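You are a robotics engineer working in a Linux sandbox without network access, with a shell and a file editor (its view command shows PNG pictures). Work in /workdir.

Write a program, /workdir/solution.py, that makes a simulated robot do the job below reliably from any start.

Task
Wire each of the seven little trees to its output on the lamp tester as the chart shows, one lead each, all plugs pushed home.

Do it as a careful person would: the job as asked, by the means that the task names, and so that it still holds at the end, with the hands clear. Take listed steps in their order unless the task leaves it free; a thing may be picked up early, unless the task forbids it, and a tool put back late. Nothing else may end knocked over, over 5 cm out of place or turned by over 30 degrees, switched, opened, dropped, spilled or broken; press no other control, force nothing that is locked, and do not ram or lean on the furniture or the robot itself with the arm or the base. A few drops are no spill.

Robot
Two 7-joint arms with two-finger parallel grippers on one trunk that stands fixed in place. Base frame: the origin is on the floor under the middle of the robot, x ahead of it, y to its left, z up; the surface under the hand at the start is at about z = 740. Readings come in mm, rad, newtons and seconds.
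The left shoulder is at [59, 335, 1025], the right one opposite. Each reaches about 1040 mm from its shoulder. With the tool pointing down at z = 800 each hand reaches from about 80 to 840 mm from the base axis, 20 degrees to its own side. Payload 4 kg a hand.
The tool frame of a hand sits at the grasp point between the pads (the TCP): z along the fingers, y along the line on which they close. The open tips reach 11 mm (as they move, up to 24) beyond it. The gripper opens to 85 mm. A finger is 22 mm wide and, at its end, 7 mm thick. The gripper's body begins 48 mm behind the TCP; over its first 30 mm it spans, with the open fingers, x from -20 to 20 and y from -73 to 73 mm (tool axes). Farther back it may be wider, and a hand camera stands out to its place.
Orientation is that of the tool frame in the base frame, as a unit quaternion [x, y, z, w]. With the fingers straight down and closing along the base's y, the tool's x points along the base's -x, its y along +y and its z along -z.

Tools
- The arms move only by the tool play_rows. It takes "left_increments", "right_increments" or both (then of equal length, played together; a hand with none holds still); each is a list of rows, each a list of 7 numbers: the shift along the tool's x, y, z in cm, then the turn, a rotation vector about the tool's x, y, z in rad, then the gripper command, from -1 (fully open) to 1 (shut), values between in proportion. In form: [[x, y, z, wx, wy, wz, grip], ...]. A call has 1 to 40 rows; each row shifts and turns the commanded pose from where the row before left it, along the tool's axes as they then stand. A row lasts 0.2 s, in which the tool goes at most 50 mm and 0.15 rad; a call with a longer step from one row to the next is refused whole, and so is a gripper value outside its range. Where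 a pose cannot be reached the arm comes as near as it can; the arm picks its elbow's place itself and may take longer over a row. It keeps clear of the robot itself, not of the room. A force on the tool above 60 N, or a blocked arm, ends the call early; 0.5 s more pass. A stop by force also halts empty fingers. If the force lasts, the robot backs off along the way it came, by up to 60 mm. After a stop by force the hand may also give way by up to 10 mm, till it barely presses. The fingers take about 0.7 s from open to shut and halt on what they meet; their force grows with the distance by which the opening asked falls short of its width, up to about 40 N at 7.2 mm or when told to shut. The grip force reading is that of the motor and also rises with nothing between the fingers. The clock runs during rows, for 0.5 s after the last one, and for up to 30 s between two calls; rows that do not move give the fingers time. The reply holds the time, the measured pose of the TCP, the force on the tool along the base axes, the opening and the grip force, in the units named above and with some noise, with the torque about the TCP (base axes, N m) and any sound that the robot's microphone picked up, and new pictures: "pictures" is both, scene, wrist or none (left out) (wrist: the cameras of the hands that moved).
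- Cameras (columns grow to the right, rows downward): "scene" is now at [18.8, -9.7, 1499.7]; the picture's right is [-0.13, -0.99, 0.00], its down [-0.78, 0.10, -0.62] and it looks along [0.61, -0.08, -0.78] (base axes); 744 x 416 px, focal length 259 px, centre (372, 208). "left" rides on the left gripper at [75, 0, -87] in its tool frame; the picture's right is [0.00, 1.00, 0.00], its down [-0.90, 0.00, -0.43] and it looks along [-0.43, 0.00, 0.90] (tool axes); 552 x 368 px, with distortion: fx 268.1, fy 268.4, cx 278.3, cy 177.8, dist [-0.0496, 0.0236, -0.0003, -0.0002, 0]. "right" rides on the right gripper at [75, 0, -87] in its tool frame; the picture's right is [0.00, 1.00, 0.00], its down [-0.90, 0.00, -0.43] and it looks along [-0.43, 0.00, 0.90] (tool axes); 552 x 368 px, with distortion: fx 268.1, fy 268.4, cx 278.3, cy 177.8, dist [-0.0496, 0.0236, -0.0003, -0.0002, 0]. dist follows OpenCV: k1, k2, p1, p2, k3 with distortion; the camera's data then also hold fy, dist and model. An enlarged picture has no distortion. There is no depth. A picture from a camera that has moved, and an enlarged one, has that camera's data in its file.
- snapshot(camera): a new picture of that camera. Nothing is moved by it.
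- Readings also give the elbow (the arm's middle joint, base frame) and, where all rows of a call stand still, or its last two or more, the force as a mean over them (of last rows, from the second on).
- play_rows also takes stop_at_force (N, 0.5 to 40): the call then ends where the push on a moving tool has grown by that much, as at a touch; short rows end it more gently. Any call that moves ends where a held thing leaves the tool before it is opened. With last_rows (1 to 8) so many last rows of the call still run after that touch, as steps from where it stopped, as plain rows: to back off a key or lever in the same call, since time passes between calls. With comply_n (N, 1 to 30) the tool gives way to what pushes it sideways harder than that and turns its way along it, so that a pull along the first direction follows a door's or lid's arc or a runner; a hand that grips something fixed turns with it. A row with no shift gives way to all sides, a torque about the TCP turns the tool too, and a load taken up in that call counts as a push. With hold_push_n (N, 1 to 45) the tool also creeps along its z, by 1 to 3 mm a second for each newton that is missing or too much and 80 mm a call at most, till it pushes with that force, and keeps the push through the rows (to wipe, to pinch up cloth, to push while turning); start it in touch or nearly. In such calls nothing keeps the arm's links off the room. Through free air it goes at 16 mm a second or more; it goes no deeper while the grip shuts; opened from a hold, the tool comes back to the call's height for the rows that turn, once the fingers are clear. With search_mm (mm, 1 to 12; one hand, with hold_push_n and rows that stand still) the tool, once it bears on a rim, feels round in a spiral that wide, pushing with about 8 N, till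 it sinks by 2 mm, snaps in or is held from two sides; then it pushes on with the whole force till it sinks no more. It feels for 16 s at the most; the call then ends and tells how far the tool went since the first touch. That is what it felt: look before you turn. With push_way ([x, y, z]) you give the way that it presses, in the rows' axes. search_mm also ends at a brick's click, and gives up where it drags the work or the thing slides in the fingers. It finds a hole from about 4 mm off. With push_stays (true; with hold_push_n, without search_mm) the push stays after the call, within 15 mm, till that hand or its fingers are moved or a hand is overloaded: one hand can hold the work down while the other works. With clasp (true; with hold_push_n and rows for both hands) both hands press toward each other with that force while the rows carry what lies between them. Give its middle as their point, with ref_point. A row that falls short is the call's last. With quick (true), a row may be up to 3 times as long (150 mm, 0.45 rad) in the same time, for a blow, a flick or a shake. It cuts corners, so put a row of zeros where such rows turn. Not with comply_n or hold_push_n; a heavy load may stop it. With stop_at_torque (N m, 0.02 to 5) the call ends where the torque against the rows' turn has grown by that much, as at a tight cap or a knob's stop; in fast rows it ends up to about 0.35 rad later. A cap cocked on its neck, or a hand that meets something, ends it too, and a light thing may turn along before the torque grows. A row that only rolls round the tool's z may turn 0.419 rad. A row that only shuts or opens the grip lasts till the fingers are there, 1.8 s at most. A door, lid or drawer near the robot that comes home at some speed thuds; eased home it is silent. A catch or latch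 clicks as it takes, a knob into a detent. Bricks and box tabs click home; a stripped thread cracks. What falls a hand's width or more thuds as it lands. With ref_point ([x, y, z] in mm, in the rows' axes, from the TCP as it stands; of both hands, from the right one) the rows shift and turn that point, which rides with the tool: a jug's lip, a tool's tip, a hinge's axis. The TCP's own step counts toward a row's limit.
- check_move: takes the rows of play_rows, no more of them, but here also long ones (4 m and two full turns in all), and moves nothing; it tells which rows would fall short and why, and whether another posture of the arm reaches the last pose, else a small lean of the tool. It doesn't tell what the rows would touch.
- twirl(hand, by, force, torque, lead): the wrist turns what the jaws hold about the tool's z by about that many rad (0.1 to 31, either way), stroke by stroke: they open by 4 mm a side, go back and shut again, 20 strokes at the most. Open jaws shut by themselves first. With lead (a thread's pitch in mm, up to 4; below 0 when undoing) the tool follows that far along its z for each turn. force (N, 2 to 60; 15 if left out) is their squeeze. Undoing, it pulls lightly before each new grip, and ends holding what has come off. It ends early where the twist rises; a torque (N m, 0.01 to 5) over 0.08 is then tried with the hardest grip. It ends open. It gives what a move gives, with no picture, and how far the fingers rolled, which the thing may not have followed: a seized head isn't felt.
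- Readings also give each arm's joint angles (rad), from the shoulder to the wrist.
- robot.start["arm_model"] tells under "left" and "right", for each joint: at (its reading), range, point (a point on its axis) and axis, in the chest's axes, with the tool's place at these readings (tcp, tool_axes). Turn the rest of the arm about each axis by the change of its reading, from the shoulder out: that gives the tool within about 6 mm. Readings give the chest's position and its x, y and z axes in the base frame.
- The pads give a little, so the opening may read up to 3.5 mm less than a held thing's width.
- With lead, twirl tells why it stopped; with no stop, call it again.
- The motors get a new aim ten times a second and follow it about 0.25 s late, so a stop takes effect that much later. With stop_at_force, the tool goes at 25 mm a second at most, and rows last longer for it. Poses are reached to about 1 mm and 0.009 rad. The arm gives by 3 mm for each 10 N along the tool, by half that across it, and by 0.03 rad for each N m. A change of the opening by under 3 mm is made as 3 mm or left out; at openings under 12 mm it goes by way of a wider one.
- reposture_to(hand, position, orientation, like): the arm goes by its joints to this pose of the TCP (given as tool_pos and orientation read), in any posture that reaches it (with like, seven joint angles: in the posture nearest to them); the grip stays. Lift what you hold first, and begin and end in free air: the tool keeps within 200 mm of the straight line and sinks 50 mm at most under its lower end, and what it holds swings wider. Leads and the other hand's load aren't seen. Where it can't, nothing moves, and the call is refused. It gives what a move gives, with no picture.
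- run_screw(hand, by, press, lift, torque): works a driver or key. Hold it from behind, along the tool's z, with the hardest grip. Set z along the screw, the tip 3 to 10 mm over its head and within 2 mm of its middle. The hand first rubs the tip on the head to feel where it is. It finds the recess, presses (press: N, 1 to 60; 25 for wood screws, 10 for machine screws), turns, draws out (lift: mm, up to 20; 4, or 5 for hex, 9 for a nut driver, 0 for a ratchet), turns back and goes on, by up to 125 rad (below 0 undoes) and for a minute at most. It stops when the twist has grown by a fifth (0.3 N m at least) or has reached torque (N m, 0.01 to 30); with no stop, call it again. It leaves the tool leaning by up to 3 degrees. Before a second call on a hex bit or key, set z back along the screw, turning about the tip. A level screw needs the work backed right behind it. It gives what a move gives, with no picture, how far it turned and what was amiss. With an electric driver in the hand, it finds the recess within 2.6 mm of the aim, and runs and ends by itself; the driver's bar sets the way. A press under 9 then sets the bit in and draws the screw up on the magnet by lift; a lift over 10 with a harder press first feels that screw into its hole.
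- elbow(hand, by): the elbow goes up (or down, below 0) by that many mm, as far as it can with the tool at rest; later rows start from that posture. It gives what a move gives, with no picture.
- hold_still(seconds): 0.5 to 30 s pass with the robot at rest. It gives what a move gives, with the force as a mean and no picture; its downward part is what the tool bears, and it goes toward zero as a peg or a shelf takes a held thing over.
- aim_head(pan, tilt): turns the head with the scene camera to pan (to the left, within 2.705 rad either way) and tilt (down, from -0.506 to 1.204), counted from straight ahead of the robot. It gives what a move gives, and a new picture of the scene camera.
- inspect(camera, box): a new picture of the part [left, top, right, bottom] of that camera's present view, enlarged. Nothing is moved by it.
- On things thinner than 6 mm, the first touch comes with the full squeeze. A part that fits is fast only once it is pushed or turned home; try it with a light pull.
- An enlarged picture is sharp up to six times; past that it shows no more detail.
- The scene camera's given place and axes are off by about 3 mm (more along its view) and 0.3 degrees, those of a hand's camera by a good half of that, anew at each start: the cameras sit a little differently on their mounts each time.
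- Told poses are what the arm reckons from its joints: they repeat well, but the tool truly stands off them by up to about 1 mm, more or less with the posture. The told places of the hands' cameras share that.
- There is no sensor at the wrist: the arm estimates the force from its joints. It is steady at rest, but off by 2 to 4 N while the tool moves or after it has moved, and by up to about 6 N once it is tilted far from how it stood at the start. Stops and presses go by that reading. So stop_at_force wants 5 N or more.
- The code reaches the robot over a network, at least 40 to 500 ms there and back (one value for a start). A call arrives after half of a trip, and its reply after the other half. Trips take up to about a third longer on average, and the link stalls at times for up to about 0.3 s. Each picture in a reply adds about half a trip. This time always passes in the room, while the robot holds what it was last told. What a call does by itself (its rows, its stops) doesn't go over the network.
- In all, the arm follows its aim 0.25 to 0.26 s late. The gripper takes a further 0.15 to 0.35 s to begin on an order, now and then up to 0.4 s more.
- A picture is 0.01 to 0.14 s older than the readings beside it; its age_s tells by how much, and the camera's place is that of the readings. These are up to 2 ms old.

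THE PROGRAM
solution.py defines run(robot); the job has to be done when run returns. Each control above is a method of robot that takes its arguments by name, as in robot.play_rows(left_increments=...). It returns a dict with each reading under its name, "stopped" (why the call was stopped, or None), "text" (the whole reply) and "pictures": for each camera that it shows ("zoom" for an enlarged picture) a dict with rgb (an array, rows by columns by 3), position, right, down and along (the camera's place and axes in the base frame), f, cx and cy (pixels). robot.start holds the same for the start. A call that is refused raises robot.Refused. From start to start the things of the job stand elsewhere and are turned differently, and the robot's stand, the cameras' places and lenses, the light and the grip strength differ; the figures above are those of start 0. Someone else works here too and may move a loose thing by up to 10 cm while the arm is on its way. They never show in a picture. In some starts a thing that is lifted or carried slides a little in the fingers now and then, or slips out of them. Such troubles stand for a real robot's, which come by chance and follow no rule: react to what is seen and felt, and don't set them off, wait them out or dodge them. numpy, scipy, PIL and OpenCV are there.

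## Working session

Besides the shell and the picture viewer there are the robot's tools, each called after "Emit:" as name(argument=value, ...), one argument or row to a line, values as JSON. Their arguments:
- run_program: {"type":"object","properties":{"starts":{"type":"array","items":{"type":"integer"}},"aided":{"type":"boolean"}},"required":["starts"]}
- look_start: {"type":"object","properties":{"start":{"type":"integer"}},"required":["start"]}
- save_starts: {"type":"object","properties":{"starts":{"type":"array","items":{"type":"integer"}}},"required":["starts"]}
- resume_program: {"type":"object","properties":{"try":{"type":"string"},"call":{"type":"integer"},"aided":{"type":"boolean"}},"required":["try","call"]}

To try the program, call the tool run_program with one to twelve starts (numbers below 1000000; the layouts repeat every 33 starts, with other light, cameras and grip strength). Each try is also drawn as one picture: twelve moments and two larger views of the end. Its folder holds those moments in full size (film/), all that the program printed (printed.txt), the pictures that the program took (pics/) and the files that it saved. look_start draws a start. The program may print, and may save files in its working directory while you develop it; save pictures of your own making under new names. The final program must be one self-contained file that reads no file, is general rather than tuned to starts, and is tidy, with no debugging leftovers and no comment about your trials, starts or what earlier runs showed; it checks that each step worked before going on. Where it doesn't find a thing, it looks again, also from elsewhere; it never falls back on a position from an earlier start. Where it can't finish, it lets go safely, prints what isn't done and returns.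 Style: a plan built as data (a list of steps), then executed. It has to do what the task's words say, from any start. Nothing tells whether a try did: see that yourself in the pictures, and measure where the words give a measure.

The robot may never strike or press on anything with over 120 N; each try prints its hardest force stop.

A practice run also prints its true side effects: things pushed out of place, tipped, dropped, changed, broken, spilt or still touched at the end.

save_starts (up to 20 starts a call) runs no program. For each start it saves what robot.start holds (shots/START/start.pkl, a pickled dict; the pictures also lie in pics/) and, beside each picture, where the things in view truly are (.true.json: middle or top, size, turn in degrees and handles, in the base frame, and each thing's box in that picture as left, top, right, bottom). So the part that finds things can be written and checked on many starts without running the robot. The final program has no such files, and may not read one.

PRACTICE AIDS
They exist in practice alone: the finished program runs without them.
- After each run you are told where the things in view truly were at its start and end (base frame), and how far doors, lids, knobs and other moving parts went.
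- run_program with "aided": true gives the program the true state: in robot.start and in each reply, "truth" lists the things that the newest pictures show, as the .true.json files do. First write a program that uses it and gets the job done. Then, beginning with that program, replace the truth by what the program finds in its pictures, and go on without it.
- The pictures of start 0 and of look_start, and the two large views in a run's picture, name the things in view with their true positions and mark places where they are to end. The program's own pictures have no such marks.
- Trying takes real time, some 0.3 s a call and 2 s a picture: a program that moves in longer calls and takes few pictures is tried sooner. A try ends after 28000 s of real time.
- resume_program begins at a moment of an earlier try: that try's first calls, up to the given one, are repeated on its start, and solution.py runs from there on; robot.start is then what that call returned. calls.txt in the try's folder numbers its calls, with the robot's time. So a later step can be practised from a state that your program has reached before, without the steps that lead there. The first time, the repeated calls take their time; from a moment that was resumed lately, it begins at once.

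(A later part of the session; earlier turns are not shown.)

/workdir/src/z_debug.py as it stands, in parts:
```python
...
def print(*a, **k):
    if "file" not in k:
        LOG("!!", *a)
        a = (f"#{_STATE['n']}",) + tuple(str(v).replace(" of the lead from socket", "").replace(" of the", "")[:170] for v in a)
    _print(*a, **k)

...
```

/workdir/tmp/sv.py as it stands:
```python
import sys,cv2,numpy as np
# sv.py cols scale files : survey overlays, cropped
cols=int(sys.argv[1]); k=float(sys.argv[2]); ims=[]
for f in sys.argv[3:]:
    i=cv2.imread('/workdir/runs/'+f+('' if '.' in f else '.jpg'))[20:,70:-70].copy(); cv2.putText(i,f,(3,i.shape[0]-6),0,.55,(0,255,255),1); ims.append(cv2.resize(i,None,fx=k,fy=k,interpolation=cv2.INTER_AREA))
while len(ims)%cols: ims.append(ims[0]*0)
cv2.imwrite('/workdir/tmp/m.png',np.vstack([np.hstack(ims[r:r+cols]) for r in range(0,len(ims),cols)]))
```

Emit:
run_program(
  starts=[0,1,2,13,7,18,3,4],
)

```text
start 0: the program ran to its end; ended at 180 s after 71 calls; force stops 0; side effects: none; picture: runs/013_start0/film.png
truly, at the start (base frame, mm): test lead middle [465.0, 16.0, 743.0]; lead plug middle [457.0, 260.0, 747.0], turned -179.0 degrees; lead plug middle [475.0, -227.0, 747.0], turned 3.0 degrees; test lead middle [510.0, -167.0, 742.0]; lead plug middle [493.0, 77.0, 747.0], turned -176.0 degrees; lead plug middle [528.0, -410.0, 747.0], turned 5.0 degrees; test lead middle [525.0, -11.0, 743.0]; lead plug middle [512.0, 233.0, 747.0], turned 3.0 degrees; lead plug middle [535.0, -254.0, 747.0], turned -177.0 degrees; test lead middle [584.0, -106.0, 743.0]; lead plug middle [574.0, 138.0, 747.0], turned 2.0 degrees; lead plug middle [588.0, -350.0, 747.0], turned -179.0 degrees; test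 lead middle [566.0, 5.0, 742.0]; lead plug middle [561.0, 249.0, 747.0], turned -178.0 degrees; lead plug middle [552.0, -238.0, 747.0], turned -9.0 degrees; test lead middle [625.0, -162.0, 743.0]
truly, at the end (base frame, mm): test lead middle [464.0, 16.0, 743.0]; lead plug middle [457.0, 259.0, 747.0], turned 178.0 degrees; lead plug middle [475.0, -228.0, 747.0], turned 3.0 degrees; test lead middle [510.0, -167.0, 743.0]; lead plug middle [493.0, 77.0, 747.0], turned -177.0 degrees; lead plug middle [527.0, -410.0, 747.0], turned 5.0 degrees; test lead middle [577.0, -16.0, 752.0]; lead plug middle [687.0, -154.0, 770.0], turned -90.0 degrees; test lead middle [584.0, -106.0, 743.0]; lead plug middle [574.0, 138.0, 747.0], turned 2.0 degrees; lead plug middle [588.0, -350.0, 747.0], turned -179.0 degrees; test lead middle [566.0, 5.0, 742.0]; lead plug middle [561.0, 249.0, 747.0], turned -178.0 degrees; lead plug middle [552.0, -238.0, 747.0], turned -9.0 degrees; test lead middle [625.0, -162.0, 743.0]; lead plug middle [625.0, 82.0, 747.0], turned -1.0 degrees
#57 plug into socket 2 long trough: the cord cannot be pinched anywhere
#59 plug into socket 2 long trough: the cord cannot be pinched anywhere
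#61 plug into socket 2 long trough: the cord cannot be pinched anywhere
#63 plug into socket 2 long trough: the cord cannot be pinched anywhere
#65 plug into socket 2 long trough: the cord cannot be pinched anywhere
#67 plug into socket 2 long trough: the cord cannot be pinched anywhere
#69 plug into socket 2 long trough: the cord cannot be pinched anywhere
#71 plug into socket 2 long trough: the cord cannot be pinched anywhere
#71 Not done: plug into socket 2 long trough
#71 Not done: plug into socket 2 tester
#71 Not done: plug into socket 1 long trough
#71 Not done: plug into socket 1 tester
#71 Not done: plug into socket 3 long trough
#71 Not done: plug into socket 3 tester
#71 Not done: plug into socket 1 short trough
#71 Not done: plug into socket 5 tester
#71 Not done: plug into socket 3 short trough
#71 Not done: plug into socket 7 tester
#71 Not done: plug into socket 2 short trough

start 1: the program ran to its end; ended at 522 s after 181 calls; force stops 0; side effects: none; picture: runs/013_start1/film.png
truly, at the start (base frame, mm): test lead middle [414.0, 51.0, 743.0]; lead plug middle [414.0, 295.0, 747.0], turned 180.0 degrees; lead plug middle [415.0, -193.0, 747.0], turned 1.0 degrees; test lead middle [470.0, -10.0, 742.0]; lead plug middle [450.0, 233.0, 747.0], turned -176.0 degrees; lead plug middle [492.0, -253.0, 747.0], turned 5.0 degrees; test lead middle [469.0, 124.0, 743.0]; lead plug middle [446.0, 367.0, 747.0], turned 6.0 degrees; lead plug middle [491.0, -119.0, 747.0], turned -175.0 degrees; test lead middle [514.0, -75.0, 743.0]; lead plug middle [523.0, 169.0, 747.0], turned -2.0 degrees; lead plug middle [504.0, -319.0, 747.0], turned 177.0 degrees; test lead middle [542.0, 108.0, 742.0]; lead plug middle [544.0,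 352.0, 747.0], turned 179.0 degrees; lead plug middle [542.0, -136.0, 747.0], turned 0.0 degrees; test lead middle [568.0, -91.0, 743.0]
truly, at the end (base frame, mm): test lead middle [414.0, 51.0, 743.0]; lead plug middle [414.0, 295.0, 747.0], turned 180.0 degrees; lead plug middle [415.0, -193.0, 747.0], turned 1.0 degrees; test lead middle [469.0, -10.0, 742.0]; lead plug middle [448.0, 233.0, 747.0], turned 18.0 degrees; lead plug middle [491.0, -253.0, 747.0], turned 18.0 degrees; test lead middle [469.0, 124.0, 743.0]; lead plug middle [446.0, 367.0, 747.0], turned 6.0 degrees; lead plug middle [491.0, -119.0, 747.0], turned -175.0 degrees; test lead middle [514.0, -74.0, 742.0]; lead plug middle [522.0, 170.0, 747.0], turned 37.0 degrees; lead plug middle [505.0, -318.0, 747.0], turned 152.0 degrees; test lead middle [539.0, 134.0, 752.0]; lead plug middle [637.0, -28.0, 770.0], turned 88.0 degrees; lead plug middle [637.0, 299.0, 770.0], turned 91.0 degrees; test lead middle [458.0, 189.0, 745.0]
#80 plug into socket 2 tester: the left hand fell short of its aim
#91 plug into socket 2 tester: the left hand fell short of its aim
#105 plug into socket 2 tester: the left hand fell short of its aim
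#122 plug into socket 2 tester: the left hand fell short of its aim
#139 plug into socket 2 tester: the left hand fell short of its aim
#155 plug into socket 2 tester: the left hand fell short of its aim
#172 plug into socket 2 tester: the left hand fell short of its aim
#180 plug into socket 2 tester: the left hand fell short of its aim
#181 Not done: plug into socket 2 tester
#181 Not done: plug into socket 1 long trough
#181 Not done: plug into socket 1 tester
#181 Not done: plug into socket 3 long trough
#181 Not done: plug into socket 3 tester
#181 Not done: plug into socket 1 short trough
#181 Not done: plug into socket 5 tester
#181 Not done: plug into socket 3 short trough
#181 Not done: plug into socket 7 tester
#181 Not done: plug into socket 2 short trough

start 2: the program ran to its end; ended at 878 s after 362 calls; force stops 0; side effects: none; picture: runs/013_start2/film.png
truly, at the start (base frame, mm): test lead middle [434.0, 160.0, 743.0]; lead plug middle [472.0, 400.0, 747.0], turned 168.0 degrees; lead plug middle [381.0, -77.0, 747.0], turned -10.0 degrees; test lead middle [406.0, -155.0, 743.0]; lead plug middle [402.0, 89.0, 747.0], turned -171.0 degrees; lead plug middle [410.0, -399.0, 747.0], turned 1.0 degrees; test lead middle [471.0, -66.0, 744.0]; lead plug middle [538.0, 166.0, 747.0], turned -9.0 degrees; lead plug middle [429.0, -302.0, 747.0], turned -178.0 degrees; test lead middle [467.0, -149.0, 744.0]; lead plug middle [461.0, 94.0, 747.0], turned -1.0 degrees; lead plug middle [487.0, -392.0, 747.0], turned -175.0 degrees; test lead middle [516.0, 93.0, 744.0]; lead plug middle [515.0, 337.0, 747.0], turned 178.0 degrees; lead plug middle [509.0, -151.0, 747.0], turned -4.0 degrees; test lead middle [463.0,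 -41.0, 743.0]
truly, at the end (base frame, mm): test lead middle [465.0, 131.0, 752.0]; lead plug middle [583.0, 34.0, 770.0], turned 89.0 degrees; lead plug middle [587.0, 183.0, 770.0], turned 91.0 degrees; test lead middle [477.0, -264.0, 753.0]; lead plug middle [587.0, -409.0, 770.0], turned 87.0 degrees; lead plug middle [585.0, -118.0, 770.0], turned -99.0 degrees; test lead middle [434.0, -94.0, 748.0]; lead plug middle [391.0, 119.0, 747.0], turned -159.0 degrees; lead plug middle [587.0, -194.0, 770.0], turned 92.0 degrees; test lead middle [469.0, -166.0, 752.0]; lead plug middle [585.0, -285.0, 770.0], turned -88.0 degrees; lead plug middle [584.0, -42.0, 770.0], turned -90.0 degrees; test lead middle [489.0, 80.0, 752.0]; lead plug middle [585.0, -80.0, 770.0], turned -88.0 degrees; lead plug middle [587.0, 245.0, 770.0], turned -173.0 degrees; test lead middle [481.0, -33.0, 751.0]
#181 plug into socket 1 short trough: the right hand fell short of its aim
#362 Not done: plug into socket 2 short trough

start 13: the program ran to its end; ended at 717 s after 228 calls; force stops 0; side effects: none; picture: runs/013_start13/film.png
truly, at the start (base frame, mm): test lead middle [444.0, 17.0, 743.0]; lead plug middle [468.0, 260.0, 747.0], turned 175.0 degrees; lead plug middle [422.0, -226.0, 747.0], turned -5.0 degrees; test lead middle [410.0, -158.0, 742.0]; lead plug middle [407.0, 86.0, 747.0], turned -180.0 degrees; lead plug middle [414.0, -402.0, 747.0], turned 1.0 degrees; test lead middle [386.0, 54.0, 743.0]; lead plug middle [409.0, 297.0, 747.0], turned -5.0 degrees; lead plug middle [362.0, -189.0, 747.0], turned 174.0 degrees; test lead middle [452.0, -96.0, 743.0]; lead plug middle [416.0, 143.0, 747.0], turned -156.0 degrees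; lead plug middle [457.0, -340.0, 747.0], turned 0.0 degrees; test lead middle [480.0, 152.0, 743.0]; lead plug middle [478.0, 394.0, 747.0], turned 3.0 degrees; lead plug middle [413.0, -73.0, 750.0], turned 142.0 degrees; test lead middle [508.0, -53.0, 743.0]
truly, at the end (base frame, mm): test lead middle [484.0, 202.0, 752.0]; lead plug middle [587.0, 50.0, 770.0], turned 88.0 degrees; lead plug middle [587.0, 361.0, 770.0], turned 91.0 degrees; test lead middle [472.0, -120.0, 751.0]; lead plug middle [587.0, -240.0, 769.0], turned 82.0 degrees; lead plug middle [587.0, 12.0, 770.0], turned 99.0 degrees; test lead middle [464.0, 178.0, 752.0]; lead plug middle [587.0, 88.0, 770.0], turned 85.0 degrees; lead plug middle [587.0, 237.0, 770.0], turned 91.0 degrees; test lead middle [462.0, -219.0, 752.0]; lead plug middle [587.0, -302.0, 770.0], turned 76.0 degrees; lead plug middle [587.0, -140.0, 770.0], turned -92.0 degrees; test lead middle [491.0, 133.0, 752.0]; lead plug middle [587.0, -26.0, 770.0], turned -89.0 degrees; lead plug middle [587.0, 299.0, 770.0], turned -92.0 degrees; test lead middle [481.0, -215.0, 752.0]
#228 All seven trees are wired.

start 7: the program ran to its end; ended at 1287 s after 431 calls; force stops 0; side effects: none; picture: runs/013_start7/film.png
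truly, at the start (base frame, mm): test lead middle [499.0, 169.0, 743.0]; lead plug middle [556.0, 405.0, 747.0], turned -18.0 degrees; lead plug middle [428.0, -61.0, 747.0], turned 176.0 degrees; test lead middle [439.0, -104.0, 742.0]; lead plug middle [450.0, 139.0, 747.0], turned 175.0 degrees; lead plug middle [432.0, -348.0, 747.0], turned -2.0 degrees; test lead middle [508.0, 27.0, 743.0]; lead plug middle [508.0, 268.0, 747.0], turned 2.0 degrees; lead plug middle [483.0, -216.0, 747.0], turned 178.0 degrees; test lead middle [543.0, -79.0, 743.0]; lead plug middle [582.0, 160.0, 747.0], turned -3.0 degrees; lead plug middle [452.0, -301.0, 747.0], turned 146.0 degrees; test lead middle [532.0, -5.0, 762.0]; lead plug middle [458.0, 210.0, 747.0], turned -172.0 degrees; lead plug middle [694.0, -85.0, 817.0], turned 110.0 degrees; test lead middle [546.0, -188.0, 743.0]
truly, at the end (base frame, mm): test lead middle [460.0, 42.0, 757.0]; lead plug middle [549.0, 7.0, 770.0], turned -67.0 degrees; lead plug middle [606.0, 132.0, 770.0], turned -68.0 degrees; test lead middle [516.0, -281.0, 760.0]; lead plug middle [637.0, -416.0, 770.0], turned -90.0 degrees; lead plug middle [607.0, -133.0, 770.0], turned -68.0 degrees; test lead middle [468.0, 63.0, 760.0]; lead plug middle [564.0, -28.0, 770.0], turned -69.0 degrees; lead plug middle [555.0, 245.0, 770.0], turned -65.0 degrees; test lead middle [496.0, 2.0, 758.0]; lead plug middle [587.0, -100.0, 770.0], turned -65.0 degrees; lead plug middle [580.0, 189.0, 770.0], turned 117.0 degrees; test lead middle [501.0, -64.0, 774.0]; lead plug middle [445.0, 162.0, 750.0], turned 32.0 degrees; lead plug middle [629.0, -206.0, 770.0], turned -67.0 degrees; test lead middle [491.0, -194.0, 758.0]
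#27 plug into socket 4 long trough: the plug is not where it was
#31 plug into socket 4 long trough: the plug is not where it was
#39 plug into socket 4 long trough: the fingers did not close on the plug alone
#70 plug into socket 4 long trough: the left hand fell short of its aim
#111 plug into socket 2 long trough: the pin did not find socket 2 long trough
#131 plug into socket 2 long trough: the pin did not find socket 2 long trough
#163 plug into socket 2 tester: the left hand fell short of its aim
#172 plug into socket 2 tester: the left hand fell short of its aim
#248 plug into socket 3 tester: the right hand fell short of its aim
#265 plug into socket 3 tester: the right hand fell short of its aim
#346 plug into socket 7 tester: socket 7 tester is not where it was
#405 plug into socket 2 short trough: the right hand fell short of its aim
#410 plug into socket 2 short trough: the right hand fell short of its aim
#415 plug into socket 2 short trough: the right hand fell short of its aim
#420 plug into socket 2 short trough: the right hand fell short of its aim
#424 plug into socket 2 short trough: the cord is not where it was
#429 plug into socket 2 short trough: the right hand fell short of its aim
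#431 Not done: plug into socket 2 short trough

start 18: the program ran to its end; ended at 393 s after 176 calls; force stops 0; side effects: none; picture: runs/013_start18/film.png
truly, at the start (base frame, mm): test lead middle [477.0, 200.0, 742.0]; lead plug middle [529.0, 438.0, 747.0], turned 167.0 degrees; lead plug middle [425.0, -37.0, 747.0], turned -7.0 degrees; test lead middle [449.0, -87.0, 743.0]; lead plug middle [447.0, 157.0, 747.0], turned 176.0 degrees; lead plug middle [454.0, -330.0, 747.0], turned 1.0 degrees; test lead middle [494.0, -15.0, 743.0]; lead plug middle [520.0, 222.0, 747.0], turned 10.0 degrees; lead plug middle [477.0, -254.0, 747.0], turned -171.0 degrees; test lead middle [480.0, -138.0, 743.0]; lead plug middle [485.0, 102.0, 747.0], turned -13.0 degrees; lead plug middle [494.0, -379.0, 747.0], turned 175.0 degrees; test lead middle [606.0, 54.0, 743.0]; lead plug middle [560.0, 287.0, 747.0], turned 177.0 degrees; lead plug middle [605.0, -179.0, 747.0], turned -19.0 degrees; test lead middle [558.0, -71.0, 743.0]
truly, at the end (base frame, mm): test lead middle [477.0, 200.0, 742.0]; lead plug middle [529.0, 438.0, 747.0], turned 167.0 degrees; lead plug middle [425.0, -37.0, 747.0], turned -7.0 degrees; test lead middle [449.0, -87.0, 743.0]; lead plug middle [448.0, 157.0, 747.0], turned 176.0 degrees; lead plug middle [455.0, -330.0, 747.0], turned 1.0 degrees; test lead middle [494.0, -15.0, 743.0]; lead plug middle [521.0, 222.0, 747.0], turned 10.0 degrees; lead plug middle [477.0, -254.0, 747.0], turned -171.0 degrees; test lead middle [480.0, -138.0, 742.0]; lead plug middle [489.0, 101.0, 747.0], turned 163.0 degrees; lead plug middle [495.0, -379.0, 747.0], turned -2.0 degrees; test lead middle [505.0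, 119.0, 752.0]; lead plug middle [636.0, -28.0, 770.0], turned 88.0 degrees; lead plug middle [576.0, 297.0, 747.0], turned 109.0 degrees; test lead middle [528.0, 1.0, 744.0]
#66 plug into socket 2 long trough: the left hand fell short of its aim
#81 plug into socket 2 long trough: the left hand fell short of its aim
#97 plug into socket 2 long trough: the left hand fell short of its aim
#112 plug into socket 2 long trough: the left hand fell short of its aim
#126 plug into socket 2 long trough: the left hand fell short of its aim
#141 plug into socket 2 long trough: the left hand fell short of its aim
#156 plug into socket 2 long trough: the left hand fell short of its aim
#171 plug into socket 2 long trough: the left hand fell short of its aim
#176 Not done: plug into socket 2 long trough
#176 Not done: plug into socket 2 tester
#176 Not done: plug into socket 1 long trough
#176 Not done: plug into socket 1 tester
#176 Not done: plug into socket 3 long trough
#176 Not done: plug into socket 3 tester
#176 Not done: plug into socket 1 short trough
#176 Not done: plug into socket 5 tester
#176 Not done: plug into socket 3 short trough
#176 Not done: plug into socket 7 tester
#176 Not done: plug into socket 2 short trough

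start 3: the program ran to its end; ended at 1406 s after 430 calls; force stops 0; side effects: none; picture: runs/013_start3/film.png
truly, at the start (base frame, mm): test lead middle [423.0, 131.0, 743.0]; lead plug middle [415.0, 375.0, 747.0], turned -178.0 degrees; lead plug middle [434.0, -112.0, 747.0], turned 3.0 degrees; test lead middle [468.0, -165.0, 743.0]; lead plug middle [465.0, 78.0, 747.0], turned 176.0 degrees; lead plug middle [487.0, -408.0, 747.0], turned 2.0 degrees; test lead middle [440.0, 57.0, 743.0]; lead plug middle [458.0, 300.0, 747.0], turned -4.0 degrees; lead plug middle [418.0, -186.0, 747.0], turned 175.0 degrees; test lead middle [483.0, -84.0, 744.0]; lead plug middle [546.0, 152.0, 747.0], turned 166.0 degrees; lead plug middle [438.0, -322.0, 747.0], turned -1.0 degrees; test lead middle [510.0, 41.0, 742.0]; lead plug middle [531.0, 284.0, 747.0], turned 174.0 degrees; lead plug middle [488.0, -203.0, 747.0], turned -5.0 degrees; test lead middle [569.0, -59.0, 743.0]
truly, at the end (base frame, mm): test lead middle [416.0, 131.0, 742.0]; lead plug middle [414.0, 375.0, 747.0], turned 172.0 degrees; lead plug middle [434.0, -112.0, 747.0], turned 11.0 degrees; test lead middle [510.0, 156.0, 752.0]; lead plug middle [637.0, 86.0, 770.0], turned 88.0 degrees; lead plug middle [637.0, 229.0, 770.0], turned 91.0 degrees; test lead middle [532.0, 197.0, 753.0]; lead plug middle [637.0, 353.0, 770.0], turned -90.0 degrees; lead plug middle [637.0, 48.0, 770.0], turned -90.0 degrees; test lead middle [481.0, -244.0, 746.0]; lead plug middle [495.0, -481.0, 747.0], turned -165.0 degrees; lead plug middle [580.0, -57.0, 747.0], turned -78.0 degrees; test lead middle [537.0, 130.0, 752.0]; lead plug middle [637.0, -28.0, 770.0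], turned 88.0 degrees; lead plug middle [637.0, 291.0, 770.0], turned 91.0 degrees; test lead middle [520.0, -117.0, 753.0]
#83 plug into socket 2 tester: the left hand fell short of its aim
#100 plug into socket 2 tester: the left hand fell short of its aim
#116 plug into socket 2 tester: the left hand fell short of its aim
#133 plug into socket 2 tester: the left hand fell short of its aim
#150 plug into socket 2 tester: the left hand fell short of its aim
#266 plug into socket 5 tester: the pin did not find socket 5 tester
#288 plug into socket 5 tester: the pin did not find socket 5 tester
#312 plug into socket 5 tester: the pin did not find socket 5 tester
#334 plug into socket 5 tester: the pin did not find socket 5 tester
#357 plug into socket 5 tester: the pin did not find socket 5 tester
#382 plug into socket 5 tester: the pin did not find socket 5 tester
#404 plug into socket 5 tester: the pin did not find socket 5 tester
#425 plug into socket 5 tester: the pin did not find socket 5 tester
#430 Not done: plug into socket 5 tester
#430 Not done: plug into socket 3 short trough
#430 Not done: plug into socket 7 tester
#430 Not done: plug into socket 2 short trough

start 4: the program ran to its end; ended at 748 s after 237 calls; force stops 0; side effects: none; picture: runs/013_start4/film.png
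truly, at the start (base frame, mm): test lead middle [323.0, -1.0, 743.0]; lead plug middle [324.0, 242.0, 747.0], turned -180.0 degrees; lead plug middle [300.0, -242.0, 747.0], turned -15.0 degrees; test lead middle [342.0, -148.0, 742.0]; lead plug middle [355.0, 95.0, 747.0], turned 176.0 degrees; lead plug middle [330.0, -392.0, 747.0], turned -2.0 degrees; test lead middle [381.0, 78.0, 743.0]; lead plug middle [373.0, 322.0, 747.0], turned 2.0 degrees; lead plug middle [387.0, -166.0, 747.0], turned -179.0 degrees; test lead middle [415.0, -145.0, 743.0]; lead plug middle [422.0, 99.0, 747.0], turned -1.0 degrees; lead plug middle [406.0, -388.0, 747.0], turned 178.0 degrees; test lead middle [440.0, 98.0, 742.0]; lead plug middle [439.0, 342.0, 747.0], turned -180.0 degrees; lead plug middle [444.0, -146.0, 747.0], turned 1.0 degrees; test lead middle [460.0, -66.0, 743.0]
truly, at the end (base frame, mm): test lead middle [413.0, 178.0, 752.0]; lead plug middle [537.0, 86.0, 770.0], turned 88.0 degrees; lead plug middle [537.0, 248.0, 770.0], turned 91.0 degrees; test lead middle [438.0, 212.0, 752.0]; lead plug middle [537.0, 48.0, 770.0], turned 89.0 degrees; lead plug middle [537.0, 372.0, 770.0], turned 92.0 degrees; test lead middle [433.0, 31.0, 751.0]; lead plug middle [537.0, -104.0, 770.0], turned -87.0 degrees; lead plug middle [537.0, 186.0, 770.0], turned 95.0 degrees; test lead middle [412.0, -221.0, 753.0]; lead plug middle [537.0, -310.0, 770.0], turned 90.0 degrees; lead plug middle [537.0, -142.0, 770.0], turned 91.0 degrees; test lead middle [428.0, -219.0, 752.0]; lead plug middle [528.0, -372.0, 769.0], turned 76.0 degrees; lead plug middle [537.0, -66.0, 770.0], turned 93.0 degrees; test lead middle [424.0, -123.0, 752.0]
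#135 plug into socket 3 tester: the plug is not where it was
#237 All seven trees are wired.
```

```bash
cd /workdir; for s in 1 18 2 7 3; do echo "== $s"; grep "fell short" runs/013_start$s/log.txt | head -3 | while read l; do n=$(echo $l | cut -d' ' -f1 | tr -d '#'); grep -E "^($((n-2))|$n) " runs/013_start$s/moves.txt | cut -c1-260; done; done; grep -E "^#(7[0-9]|80) " runs/013_start1/log.txt | cut -c1-170
```

```text
== 1
78 228.0 l 29 [508.2, 476.4, 1271.2] [-0.1, -1.1, -0.8] 13.6 
80 234.7 l 3 [582.4, 55.3, 824.7] [-1.9, -1.7, -0.4] 13.6  left hand out of reach, approached as far as the arm can: row 1 (row 1: joint 1 at its end (1 is at the shoulder); short by 9.0 mm and 0.017 rad)
89 251.7 l 5 [566.8, 55.5, 850.2] [-1.0, -0.7, 0.5] 21.1 
91 254.3 l 4 [581.2, 55.4, 792.0] [-1.2, -0.2, 0.5] 21.1  left hand out of reach, approached as far as the arm can: row 2 (row 2: joint 1 at its end (1 is at the shoulder); short by 11.0 mm and 0.0 rad)
103 293.5 l 9 [506.9, 476.0, 1270.0] [0.1, 0.0, -0.3] 13.6 
105 300.2 l 3 [583.6, 55.8, 821.4] [-0.9, -1.5, 0.4] 13.6  left hand out of reach, approached as far as the arm can: row 1 (row 1: joint 1 at its end (1 is at the shoulder); short by 6.0 mm and 0.017 rad)
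== 18
64 185.0 l 7 [454.9, 359.9, 818.4] [-0.7, 0.1, 0.9] 14.1 
66 189.4 l 3 [580.1, 296.1, 818.8] [-1.6, -1.1, -0.5] 14.1  left hand out of reach, approached as far as the arm can: row 1 (row 1: joint 1, 3, 7 at its end (1 is at the shoulder); short by 5.0 mm and 0.087 rad)
79 214.2 l 7 [567.2, 297.1, 817.8] [-1.6, 0.7, -0.5] 13.7 
81 216.9 l 3 [583.0, 295.7, 818.7] [-1.5, -0.4, 1.3] 13.7  left hand out of reach, approached as far as the arm can: row 1 (row 1: joint 1, 3, 7 at its end (1 is at the shoulder); short by 4.0 mm and 0.087 rad)
95 243.1 l 7 [570.7, 297.1, 817.8] [-0.1, 0.4, 0.4] 13.7 
97 245.7 l 3 [586.3, 293.9, 818.7] [-1.6, -0.8, 0.0] 13.7  left hand out of reach, approached as far as the arm can: row 1 (row 1: joint 1, 3, 7 at its end (1 is at the shoulder); short by 2.0 mm and 0.087 rad)
== 2
179 475.1 r 2 [577.3, -286.1, 786.8] [0.1, 1.7, -1.2] 21.2 
181 477.4 r 3 [577.1, -285.6, 786.0] [-10.9, 0.7, 7.5] 21.2 
== 7
68 189.4 l 2 [629.1, 124.3, 787.1] [1.0, 1.2, 1.8] 21.3  heard: snap
70 192.5 l 3 [633.1, 123.0, 789.7] [-12.4, -1.0, 8.0] 21.3 
161 455.5 l 33 [582.7, 399.5, 1196.6] [1.1, 0.7, 1.4] 13.7  left hand out of reach, approached as far as the arm can: row 28 (row 28: joint 1, 7 at its end (1 is at the shoulder); short by 5.0 mm and 0.017 rad)
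163 457.7 l 10 [573.6, 399.5, 1204.0] [0.7, 0.5, 1.5] 13.7  left hand out of reach, approached as far as the arm can: row 1 (row 1: joint 1, 7 at its end (1 is at the shoulder); short by 7.0 mm and 0.017 rad)
172 477.5 l 7 [510.0, 503.4, 960.9] [1.9, 0.2, 1.1] 21.3  left hand out of reach, approached as far as the arm can: row 1 (row 1: joint 1, 7 at its end (1 is at the shoulder); short by 30.0 mm and 0.122 rad)
== 3
81 252.1 l 16 [488.3, 476.4, 1270.0] [-1.1, -2.1, 1.7] 13.6 
83 259.3 l 3 [582.5, 53.9, 828.2] [-0.3, -0.1, 0.6] 13.6  left hand out of reach, approached as far as the arm can: row 1 (row 1: joint 1 at its end (1 is at the shoulder); short by 13.0 mm and 0.017 rad)
98 307.1 l 6 [488.4, 476.4, 1270.0] [0.3, -1.1, 2.8] 14.0 
100 313.9 l 3 [586.2, 56.8, 828.7] [-0.2, -1.2, 0.3] 13.6  left hand out of reach, approached as far as the arm can: row 1 (row 1: joint 1 at its end (1 is at the shoulder); short by 16.0 mm and 0.017 rad)
114 359.4 l 5 [488.1, 476.1, 1269.5] [0.7, -2.9, 1.7] 13.6 
116 366.3 l 3 [583.5, 56.3, 829.1] [-1.0, -1.5, 1.3] 13.6  left hand out of reach, approached as far as the arm can: row 1 (row 1: joint 1 at its end (1 is at the shoulder); short by 17.0 mm and 0.017 rad)
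#70 188s survey 14 ([648.2, -33.2], 0.2) ([647.2, 261.0], 0.2) ([648.0, -296.8], 0.2) rings 0.25
#70 188s first socket 2 of the tester left [577.   145.45 747.  ] 1.52 -7.0 0 50.0 to [477.8 450.  765. ] 1.8
#71 194s hover [-1.56  5.92  0.  ] 0.0 False
#73 197s touch 0.2 False
#80 235s !! plug into socket 2 of the tester: the left hand fell short of its aim
```

```bash
cd /workdir; python - <<'EOF'
import pickle,numpy as np
s=pickle.load(open('shots/0/start.pkl','rb'))
m=s['arm_model']
for h in ('left','right'):
    print(h,{k:(v if k!='joints' else '') for k,v in m[h].items()} if isinstance(m[h],dict) else '')
    for j in (m[h]['joints'] if 'joints' in m[h] else []): print('  ',j)
EOF
sed -n '78,80p' runs/013_start1/calls.txt | cut -c1-300; for s in 0 2 7 3; do echo $s; ls runs/013_start$s | grep jpg | sed 's/sv//;s/.jpg//' | tr '\n' ' '; done
```

```text
left {'at': [-0.12514, 0.50353, -0.67666, 1.44461, 0.3187, 1.30516, 2.56755], 'range': [[-3.05433, 3.05433], [-2.19911, 2.19911], [-3.05433, 3.05433], [0.03491, 2.53073], [-3.05433, 3.05433], [-2.04204, 2.04204], [-3.05433, 3.05433]], 'point': [[60.0, 330.0, -128.4], [59.3, 335.3, 0.0], [159.2, 354.3, 184.3], [257.1, 361.6, 370.5], [423.1, 247.0, 317.6], [508.8, 191.3, 289.8], [508.7, 191.3, 122.3]], 'axis': [[0.0, 0.0, -1.0], [-0.1248, 0.9922, 0.0], [0.4787, 0.0602, 0.8759], [0.4468, 0.8421, -0.3021], [0.81, -0.5242, -0.2629], [0.5433, 0.8395, 0.0002], [-0.0002, 0.0004, -1.0]], 'slides': [False, False, False, False, False, False, False], 'tcp': [508.7, 191.3, -19.7], 'tool_axes': [[-1.0, 0.0003, 0.0002], [0.0003, 1.0, 0.0004], [-0.0002, 0.0004, -1.0]]}
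right {'at': [-0.47578, 0.5435, -1.13656, 1.45403, 0.49271, 1.45316, 2.47959], 'range': [[-3.05433, 3.05433], [-2.19911, 2.19911], [-3.05433, 3.05433], [0.03491, 2.53073], [-3.05433, 3.05433], [-2.04204, 2.04204], [-3.05433, 3.05433]], 'point': [[60.0, -330.0, -128.4], [57.5, -334.8, 0.0], [151.3, -390.3, 180.1], [244.9, -435.5, 363.1], [405.1, -303.7, 341.9], [488.1, -239.0, 329.5], [488.2, -238.9, 162.1]], 'axis': [[0.0, 0.0, 1.0], [0.458, 0.8889, 0.0], [-0.4597, 0.2368, -0.8559], [-0.4976, 0.7296, 0.4691], [-0.7841, -0.6096, 0.1164], [-0.6138, 0.7894, -0.0008], [-0.0013, 0.0, 1.0]], 'slides': [False, False, False, False, False, False, False], 'tcp': [488.4, -238.9, 20.0], 'tool_axes': [[-1.0, 0.0011, -0.0013], [0.0011, 1.0, 0.0], [0.0013, 0.0, -1.0]]}
78 228.0 s play_rows
79 233.8 s play_rows
80 234.7 s play_rows
0
008 026 041 057 059 061 063 065 067 069 071 2
008 026 042 058 074 091 106 120 136 150 167 185 202 217 232 248 262 277 291 306 320 336 351 7
008 026 030 034 043 053 074 097 117 138 154 170 175 192 206 223 238 255 272 290 304 320 335 353 377 388 403 408 413 418 423 427 3
008 026 043 059 073 090 106 123 140 157 174 188 206 220 237 251 272 295 319 341 364 389 411 
```

```bash
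cd /workdir; grep -h "push" runs/013_start*/log.txt | grep -v "push True" | cut -c1-110 | head -40; echo; grep -E "^#(25[0-9]|26[0-9]) " runs/013_start3/log.txt | cut -c1-170;  grep -E "^(26[2-6]) " runs/013_start3/moves.txt | cut -c1-300; grep -E "^(17[6-9]|18[01]) " runs/013_start2/moves.txt | cut -c1-300
```

```text
#222 704s push False [-4.11 -2.69] 0.5 lean 0.0 cam -1.12
#223 707s push 2 True [ 5.89 -3.1 ] 0.4
#177 470s push False [20.16  2.88] -0.9 lean 0.0 cam 1.5
#178 473s push 2 False [20.58  3.16] -1.3
#263 849s push False [-14.75  -1.26] 0.5 lean 0.0 cam 0.88
#264 850s push 2 False [-14.05  -1.16] -0.6
#285 923s push False [-12.8   -3.16] 0.6 lean 0.0 cam 0.88
#286 924s push 2 False [-12.7   -3.06] 0.9
#309 1001s push False [-13.5   -3.69] -0.1 lean 0.0 cam 0.75
#310 1002s push 2 False [-13.5   -4.19] 0.1
#332 1078s push False [-14.72  -1.63] -0.1 lean 0.0 cam 0.75
#333 1079s push 2 False [-13.82  -1.33] 0.1
#354 1154s push False [-13.89  -2.77] 0.2 lean 0.0 cam 0.88
#355 1155s push 2 False [-13.89  -2.97] 0.3
#380 1243s push False [-19.26   0.67] 0.3 lean 0.0 cam 0.75
#381 1244s push 2 False [-19.26   0.67] 0.3
#401 1316s push False [-14.28  -2.56] -0.4 lean 0.0 cam 0.88
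#402 1317s push 2 False [-14.18  -2.66] -0.2
#423 1391s push False [-14.08  -0.99] 0.5 lean 0.0 cam 0.88
#424 1392s push 2 False [-11.98  -0.68] -0.1
#195 625s push False [17.78 -3.49] 0.4 lean 0.0 cam -1.12
#196 628s push 2 False [18.1  -3.64] -1.0
#201 638s push 3 False [16.45 -4.87] -3.9
#66 184s push False [-0.52 -0.34] 0.5 lean -0.0 cam 0.38
#67 187s push 2 False [ 1.98 -0.25] 1.2
#86 258s push False [0.51 2.51] 1.09 lean -0.1 cam -0.12
#87 260s push 2 False [ 0.5  -0.49] 0.79
#92 269s push 3 False [-2.    0.02] -1.21
#109 318s push False [-17.18  -1.67] 0.8 lean -0.0 cam 0.12
#110 319s push 2 False [-17.28  -1.67] 0.8
#129 369s push False [-17.95  -1.71] 1.0 lean -0.0 cam 0.12
#130 371s push 2 False [-17.95  -1.71] 1.0
#366 1112s push False [13.43 -4.91] 0.13 lean -0.25 cam 0.12
#367 1115s push 2 False [15.35 -5.48] -1.57
#372 1124s push 3 False [12.94 -4.13] -1.77

#251 786s survey 14 ([650.3, -29.2], -0.2) ([651.0, 261.4], 0.1) ([633.0, -294.4], -11.0) rings 0.23
#251 786s first socket 5 of the tester right [ 435.25 -312.3   747.  ] -1.52 -7.0 0 0.0 to [ 454.76 -465.    765.  ] -1.86
#252 792s hover [-0.69  5.5   0.  ] -0.03 False
#254 796s touch 0.1 False
#261 834s rings [0.6  0.03] [-1.51 -4.5   0.  ]
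#263 849s push False [-14.75  -1.26] 0.5 lean 0.0 cam 0.88
#264 850s push 2 False [-14.05  -1.16] -0.6
#266 853s !! plug into socket 5 of the tester: the pin did not find socket 5 of the tester
262 835.8 r 6 [609.1, -66.2, 788.6] [-2.0, 1.4, 2.6] 13.6 
263 848.7 r 10 [612.4, -67.4, 788.5] [-4.0, 2.9, 3.5] 13.6  right hand out of reach, approached as far as the arm can: row 2, 3, 4, 5, 6, 7, 8, 9, 10 (row 2: joint 1 at its end (1 is at the shoulder); short by 0.0 mm and 0.0 rad)
264 849.7 r 10 [613.1, -67.3, 787.4] [-5.5, 4.5, 2.3] 13.6  right hand out of reach, approached as far as the arm can: row 1 (row 1: joint 1 at its end (1 is at the shoulder); short by 0.0 mm and 0.0 rad)
265 851.8 r 6 [585.2, -67.8, 788.6] [0.1, 2.5, 1.9] 13.6 
266 853.3 r 3 [583.5, -67.4, 786.8] [-0.2, 2.6, 1.4] 13.6 
176 465.3 r 5 [538.8, -292.0, 788.3] [-2.0, 1.3, 1.6] 13.6 
177 470.3 r 10 [576.8, -286.6, 787.1] [-1.4, 1.9, -3.5] 13.6 stopped in row 10 (right hand): it sank and bears again, or is held from two sides; the commanded pose is now the measured one the right tool went since the first touch: [24.1, 4.1, -1.1]
178 472.8 r 10 [577.2, -286.3, 786.7] [-37.7, 1.0, 10.7] 13.6 
179 475.1 r 2 [577.3, -286.1, 786.8] [0.1, 1.7, -1.2] 21.2 
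180 476.2 r 3 [585.5, -286.1, 788.6] [-24.5, -1.7, 10.9] 21.5 
181 477.4 r 3 [577.1, -285.6, 786.0] [-10.9, 0.7, 7.5] 21.2 
```

```bash
cd /workdir; python tmp/sv.py 3 0.52 013_start0/sv041 013_start0/sv057 013_start3/sv008 013_start3/sv237 013_start3/sv251 013_start2/sv167 013_start2/sv185 013_start2/sv232 013_start2/sv351 013_start7/sv008 013_start7/sv026 013_start7/sv053 013_start7/sv074 013_start7/sv097 013_start7/sv154 013_start7/sv335 013_start7/sv353 013_start4/$(ls runs/013_start4 | grep jpg | tail -1); grep -E "^#2(3[7-9]|4[0-9]) " runs/013_start3/log.txt | cut -c1-150; grep survey runs/013_start4/log.txt | cut -d'(' -f4 | cut -d')' -f1 | tr '\n' ' '
```

```text
#237 752s survey 14 ([650.3, -29.2], -0.2) ([651.0, 261.4], 0.1) ([620.7, -289.2], -9.8) rings 0.25
#237 752s second socket 1 of the short trough [ 505.55 -407.25  747.  ] -1.54 44.98 ('right', -7.0, 0, 0)
#238 757s hover [-2.29  9.41  0.  ] 0.02 False
#240 761s touch 0.3 False
#245 772s rings [0.51 0.  ] [ 0.07 -2.55  0.  ]
#247 780s push True [15.08 -1.85] 0.0 lean 0.0 cam 0.75
[525.5, -301.2], -6.4 [525.5, -301.2], -6.4 [525.5, -301.2], -6.4 [525.5, -301.2], -6.4 [525.5, -301.2], -6.4 [525.5, -301.2], -6.4 [525.5, -301.2], -6.4 [525.5, -301.2], -6.4 [525.5, -301.2], -6.4 [525.5, -301.2], -6.4 [525.5, -301.2], -6.4 [538.9, -306.3], -7.5 [538.9, -306.3], -7.5 [550.8, -313.4], -0.3 [550.8, -313.4], -0.3 [550.8, -313.4], -0.3 
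```

View /workdir/tmp/m.png

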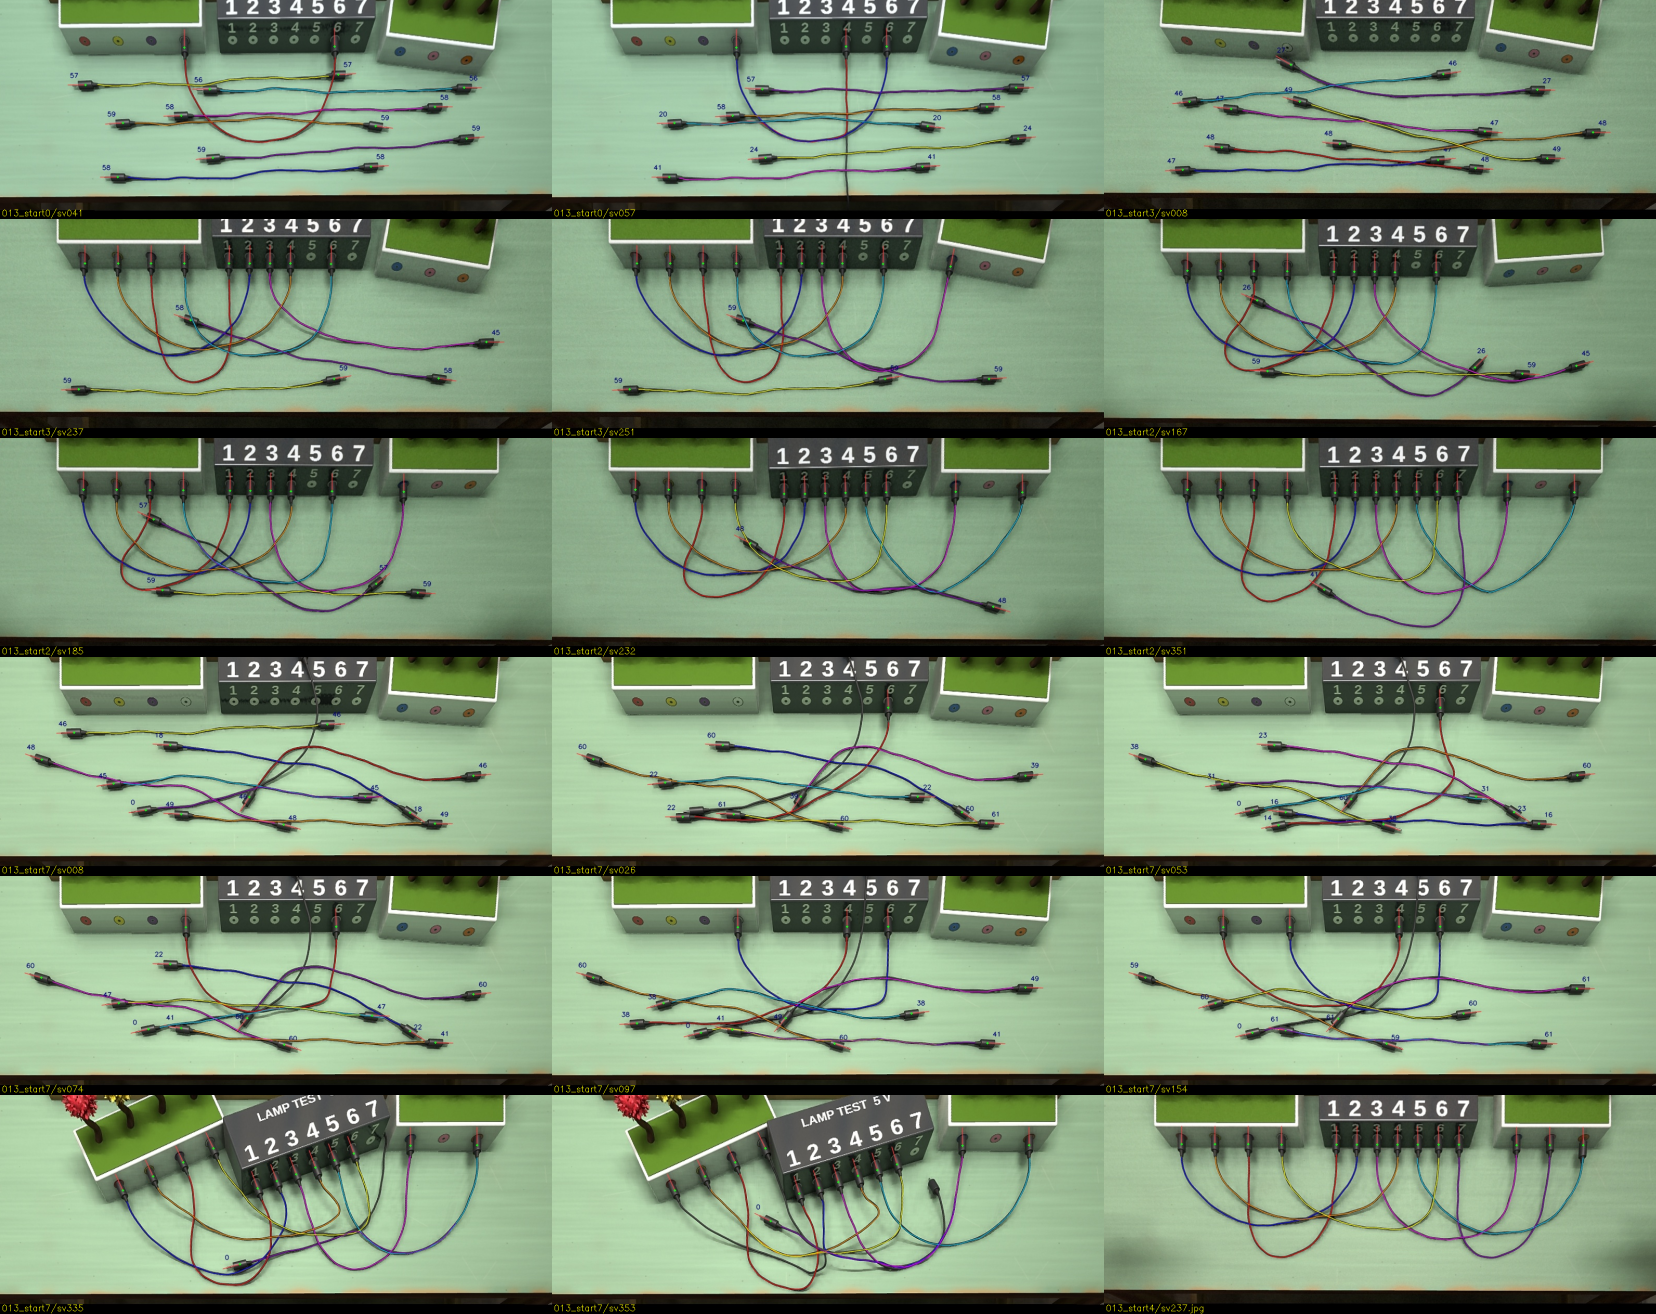

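```bash
cd /workdir; grep -E "^#(4[1-9]|5[0-7]) " runs/013_start0/log.txt | cut -c1-150 | grep -v rings\ \\[; grep -E "^(4[6-9]|5[0-2]) " runs/013_start0/moves.txt | cut -c1-200; echo; sed -n '/^#232/,$p' runs/013_start2/log.txt | grep -E "first|second|free|tug" | cut -c1-150 | head -12; echo; grep -E "survey|first|free|tug" runs/013_start7/log.txt | sed -n '/^#255/,/^#335/p' | cut -c1-140; python - <<'EOF'
import json,glob
for i in range(20):
    d={}
    for f in glob.glob(f'/workdir/shots/{i}/pics/*scene*.true.json'):
        t=json.load(open(f)); t=t if isinstance(t,list) else t.get('things',t)
        if i==0: print(set(x['name'] for x in t))
EOF
```

```text
#41 106s survey 14 ([700.7, -80.3], 0.4) ([698.6, 216.8], 0.6) ([670.5, -340.3], -7.5) rings 0.21
#41 106s first socket 4 of the tester left [635.25 318.3  747.  ] 1.59 -7.0 0 0.0 to [499.96 315.   765.  ] 1.88
#42 111s hover [0.11 3.37 0.  ] 0.03 False
#44 115s touch 0.2 False
#53 158s push True [ 3.52 -0.5 ] 0.69 lean -0.35 cam 0.75
#57 165s survey 13 ([700.7, -80.3], 0.4) ([698.6, 216.8], 0.6) ([670.5, -340.3], -7.5) rings 0.2
#57 165s !! plug into socket 2 of the long trough: the cord cannot be pinched anywhere
46 118.2 l 2 [636.1, 314.1, 765.1] [0.2, -0.4, 0.2] 13.6 
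47 120.3 l 7 [634.9, 314.9, 818.4] [0.0, 0.3, -2.6] 13.6 
48 139.3 l 33 [669.5, 314.2, 1270.6] [0.5, -0.3, -1.7] 13.6 
49 143.5 l 13 [526.6, 341.0, 1268.9] [1.9, -1.6, -1.5] 13.6 
50 149.9 l 27 [639.3, -70.3, 817.6] [0.0, 0.3, -0.4] 13.6 
51 151.7 l 5 [638.6, -70.4, 786.6] [-0.4, -1.1, 0.6] 13.6 
52 153.8 l 6 [659.6, -72.0, 787.0] [-0.4, 0.5, -1.4] 13.6 

#232 595s first socket 7 of the tester right [ 385.85 -371.9   747.  ] -1.85 -7.0 0 0.0 to [392.47  75.   765.  ] 2.02
#248 668s second socket 2 of the short trough [422.65  60.9  747.  ] 1.03 41.76 None
#248 668s free [422.65  60.9  747.  ] left
#262 695s second socket 2 of the short trough [396.55 115.05 747.  ] 1.88 41.34 None
#262 695s free [396.55 115.05 747.  ] left
#277 721s second socket 2 of the short trough [396.3  75.3 747. ] 1.42 41.84 None
#277 721s free [396.3  75.3 747. ] left
#291 746s second socket 2 of the short trough [415.25 185.3  747.  ] 1.92 43.72 None
#291 746s free [415.25 185.3  747.  ] left
#306 772s second socket 2 of the short trough [391.3   85.95 747.  ] 1.52 43.68 None
#306 772s free [391.3   85.95 747.  ] left
#320 798s second socket 2 of the short trough [395.   159.05 747.  ] 1.97 42.26 None

#255 734s survey 13 ([650.3, -76.7], 0.1) ([649.4, 220.2], 0.1) ([632.2, -338.5], -4.5) rings 0.24
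#255 734s first socket 3 of the tester right [ 510.2 -466.4  747. ] -1.48 -7.0 0 0.0 to [ 493.97 -450.    765.  ] -1.77
#272 789s survey 13 ([590.8, -117.4], 21.6) ([602.7, 166.6], 22.8) ([631.3, -349.5], -0.5) rings 0.29
#272 789s first socket 3 of the tester right [ 513.65 -460.9   747.  ] -1.09 -7.0 0 0.0 to [ 438.26 -510.    765.  ] -1.74
#290 855s survey 12 ([609.4, -109.8], 19.9) ([605.3, 165.7], 24.8) ([631.3, -349.5], -0.5) rings 0.25
#304 893s survey 12 ([609.4, -109.8], 19.9) ([605.3, 165.7], 24.8) ([647.1, -353.2], -1.9) rings 0.25
#304 893s first socket 5 of the tester right [ 412.7  -338.45  747.  ] -1.33 -7.0 0 0.0 to [ 440.61 -540.    765.  ] -1.86
#320 955s survey 13 ([609.4, -109.8], 19.9) ([605.3, 165.7], 24.8) ([647.1, -353.2], -1.9) rings 0.23
#335 992s survey 13 ([609.4, -109.8], 19.9) ([605.3, 165.7], 24.8) ([651.1, -354.2], 0.1) rings 0.23
{'test lead', 'lead plug'}
```

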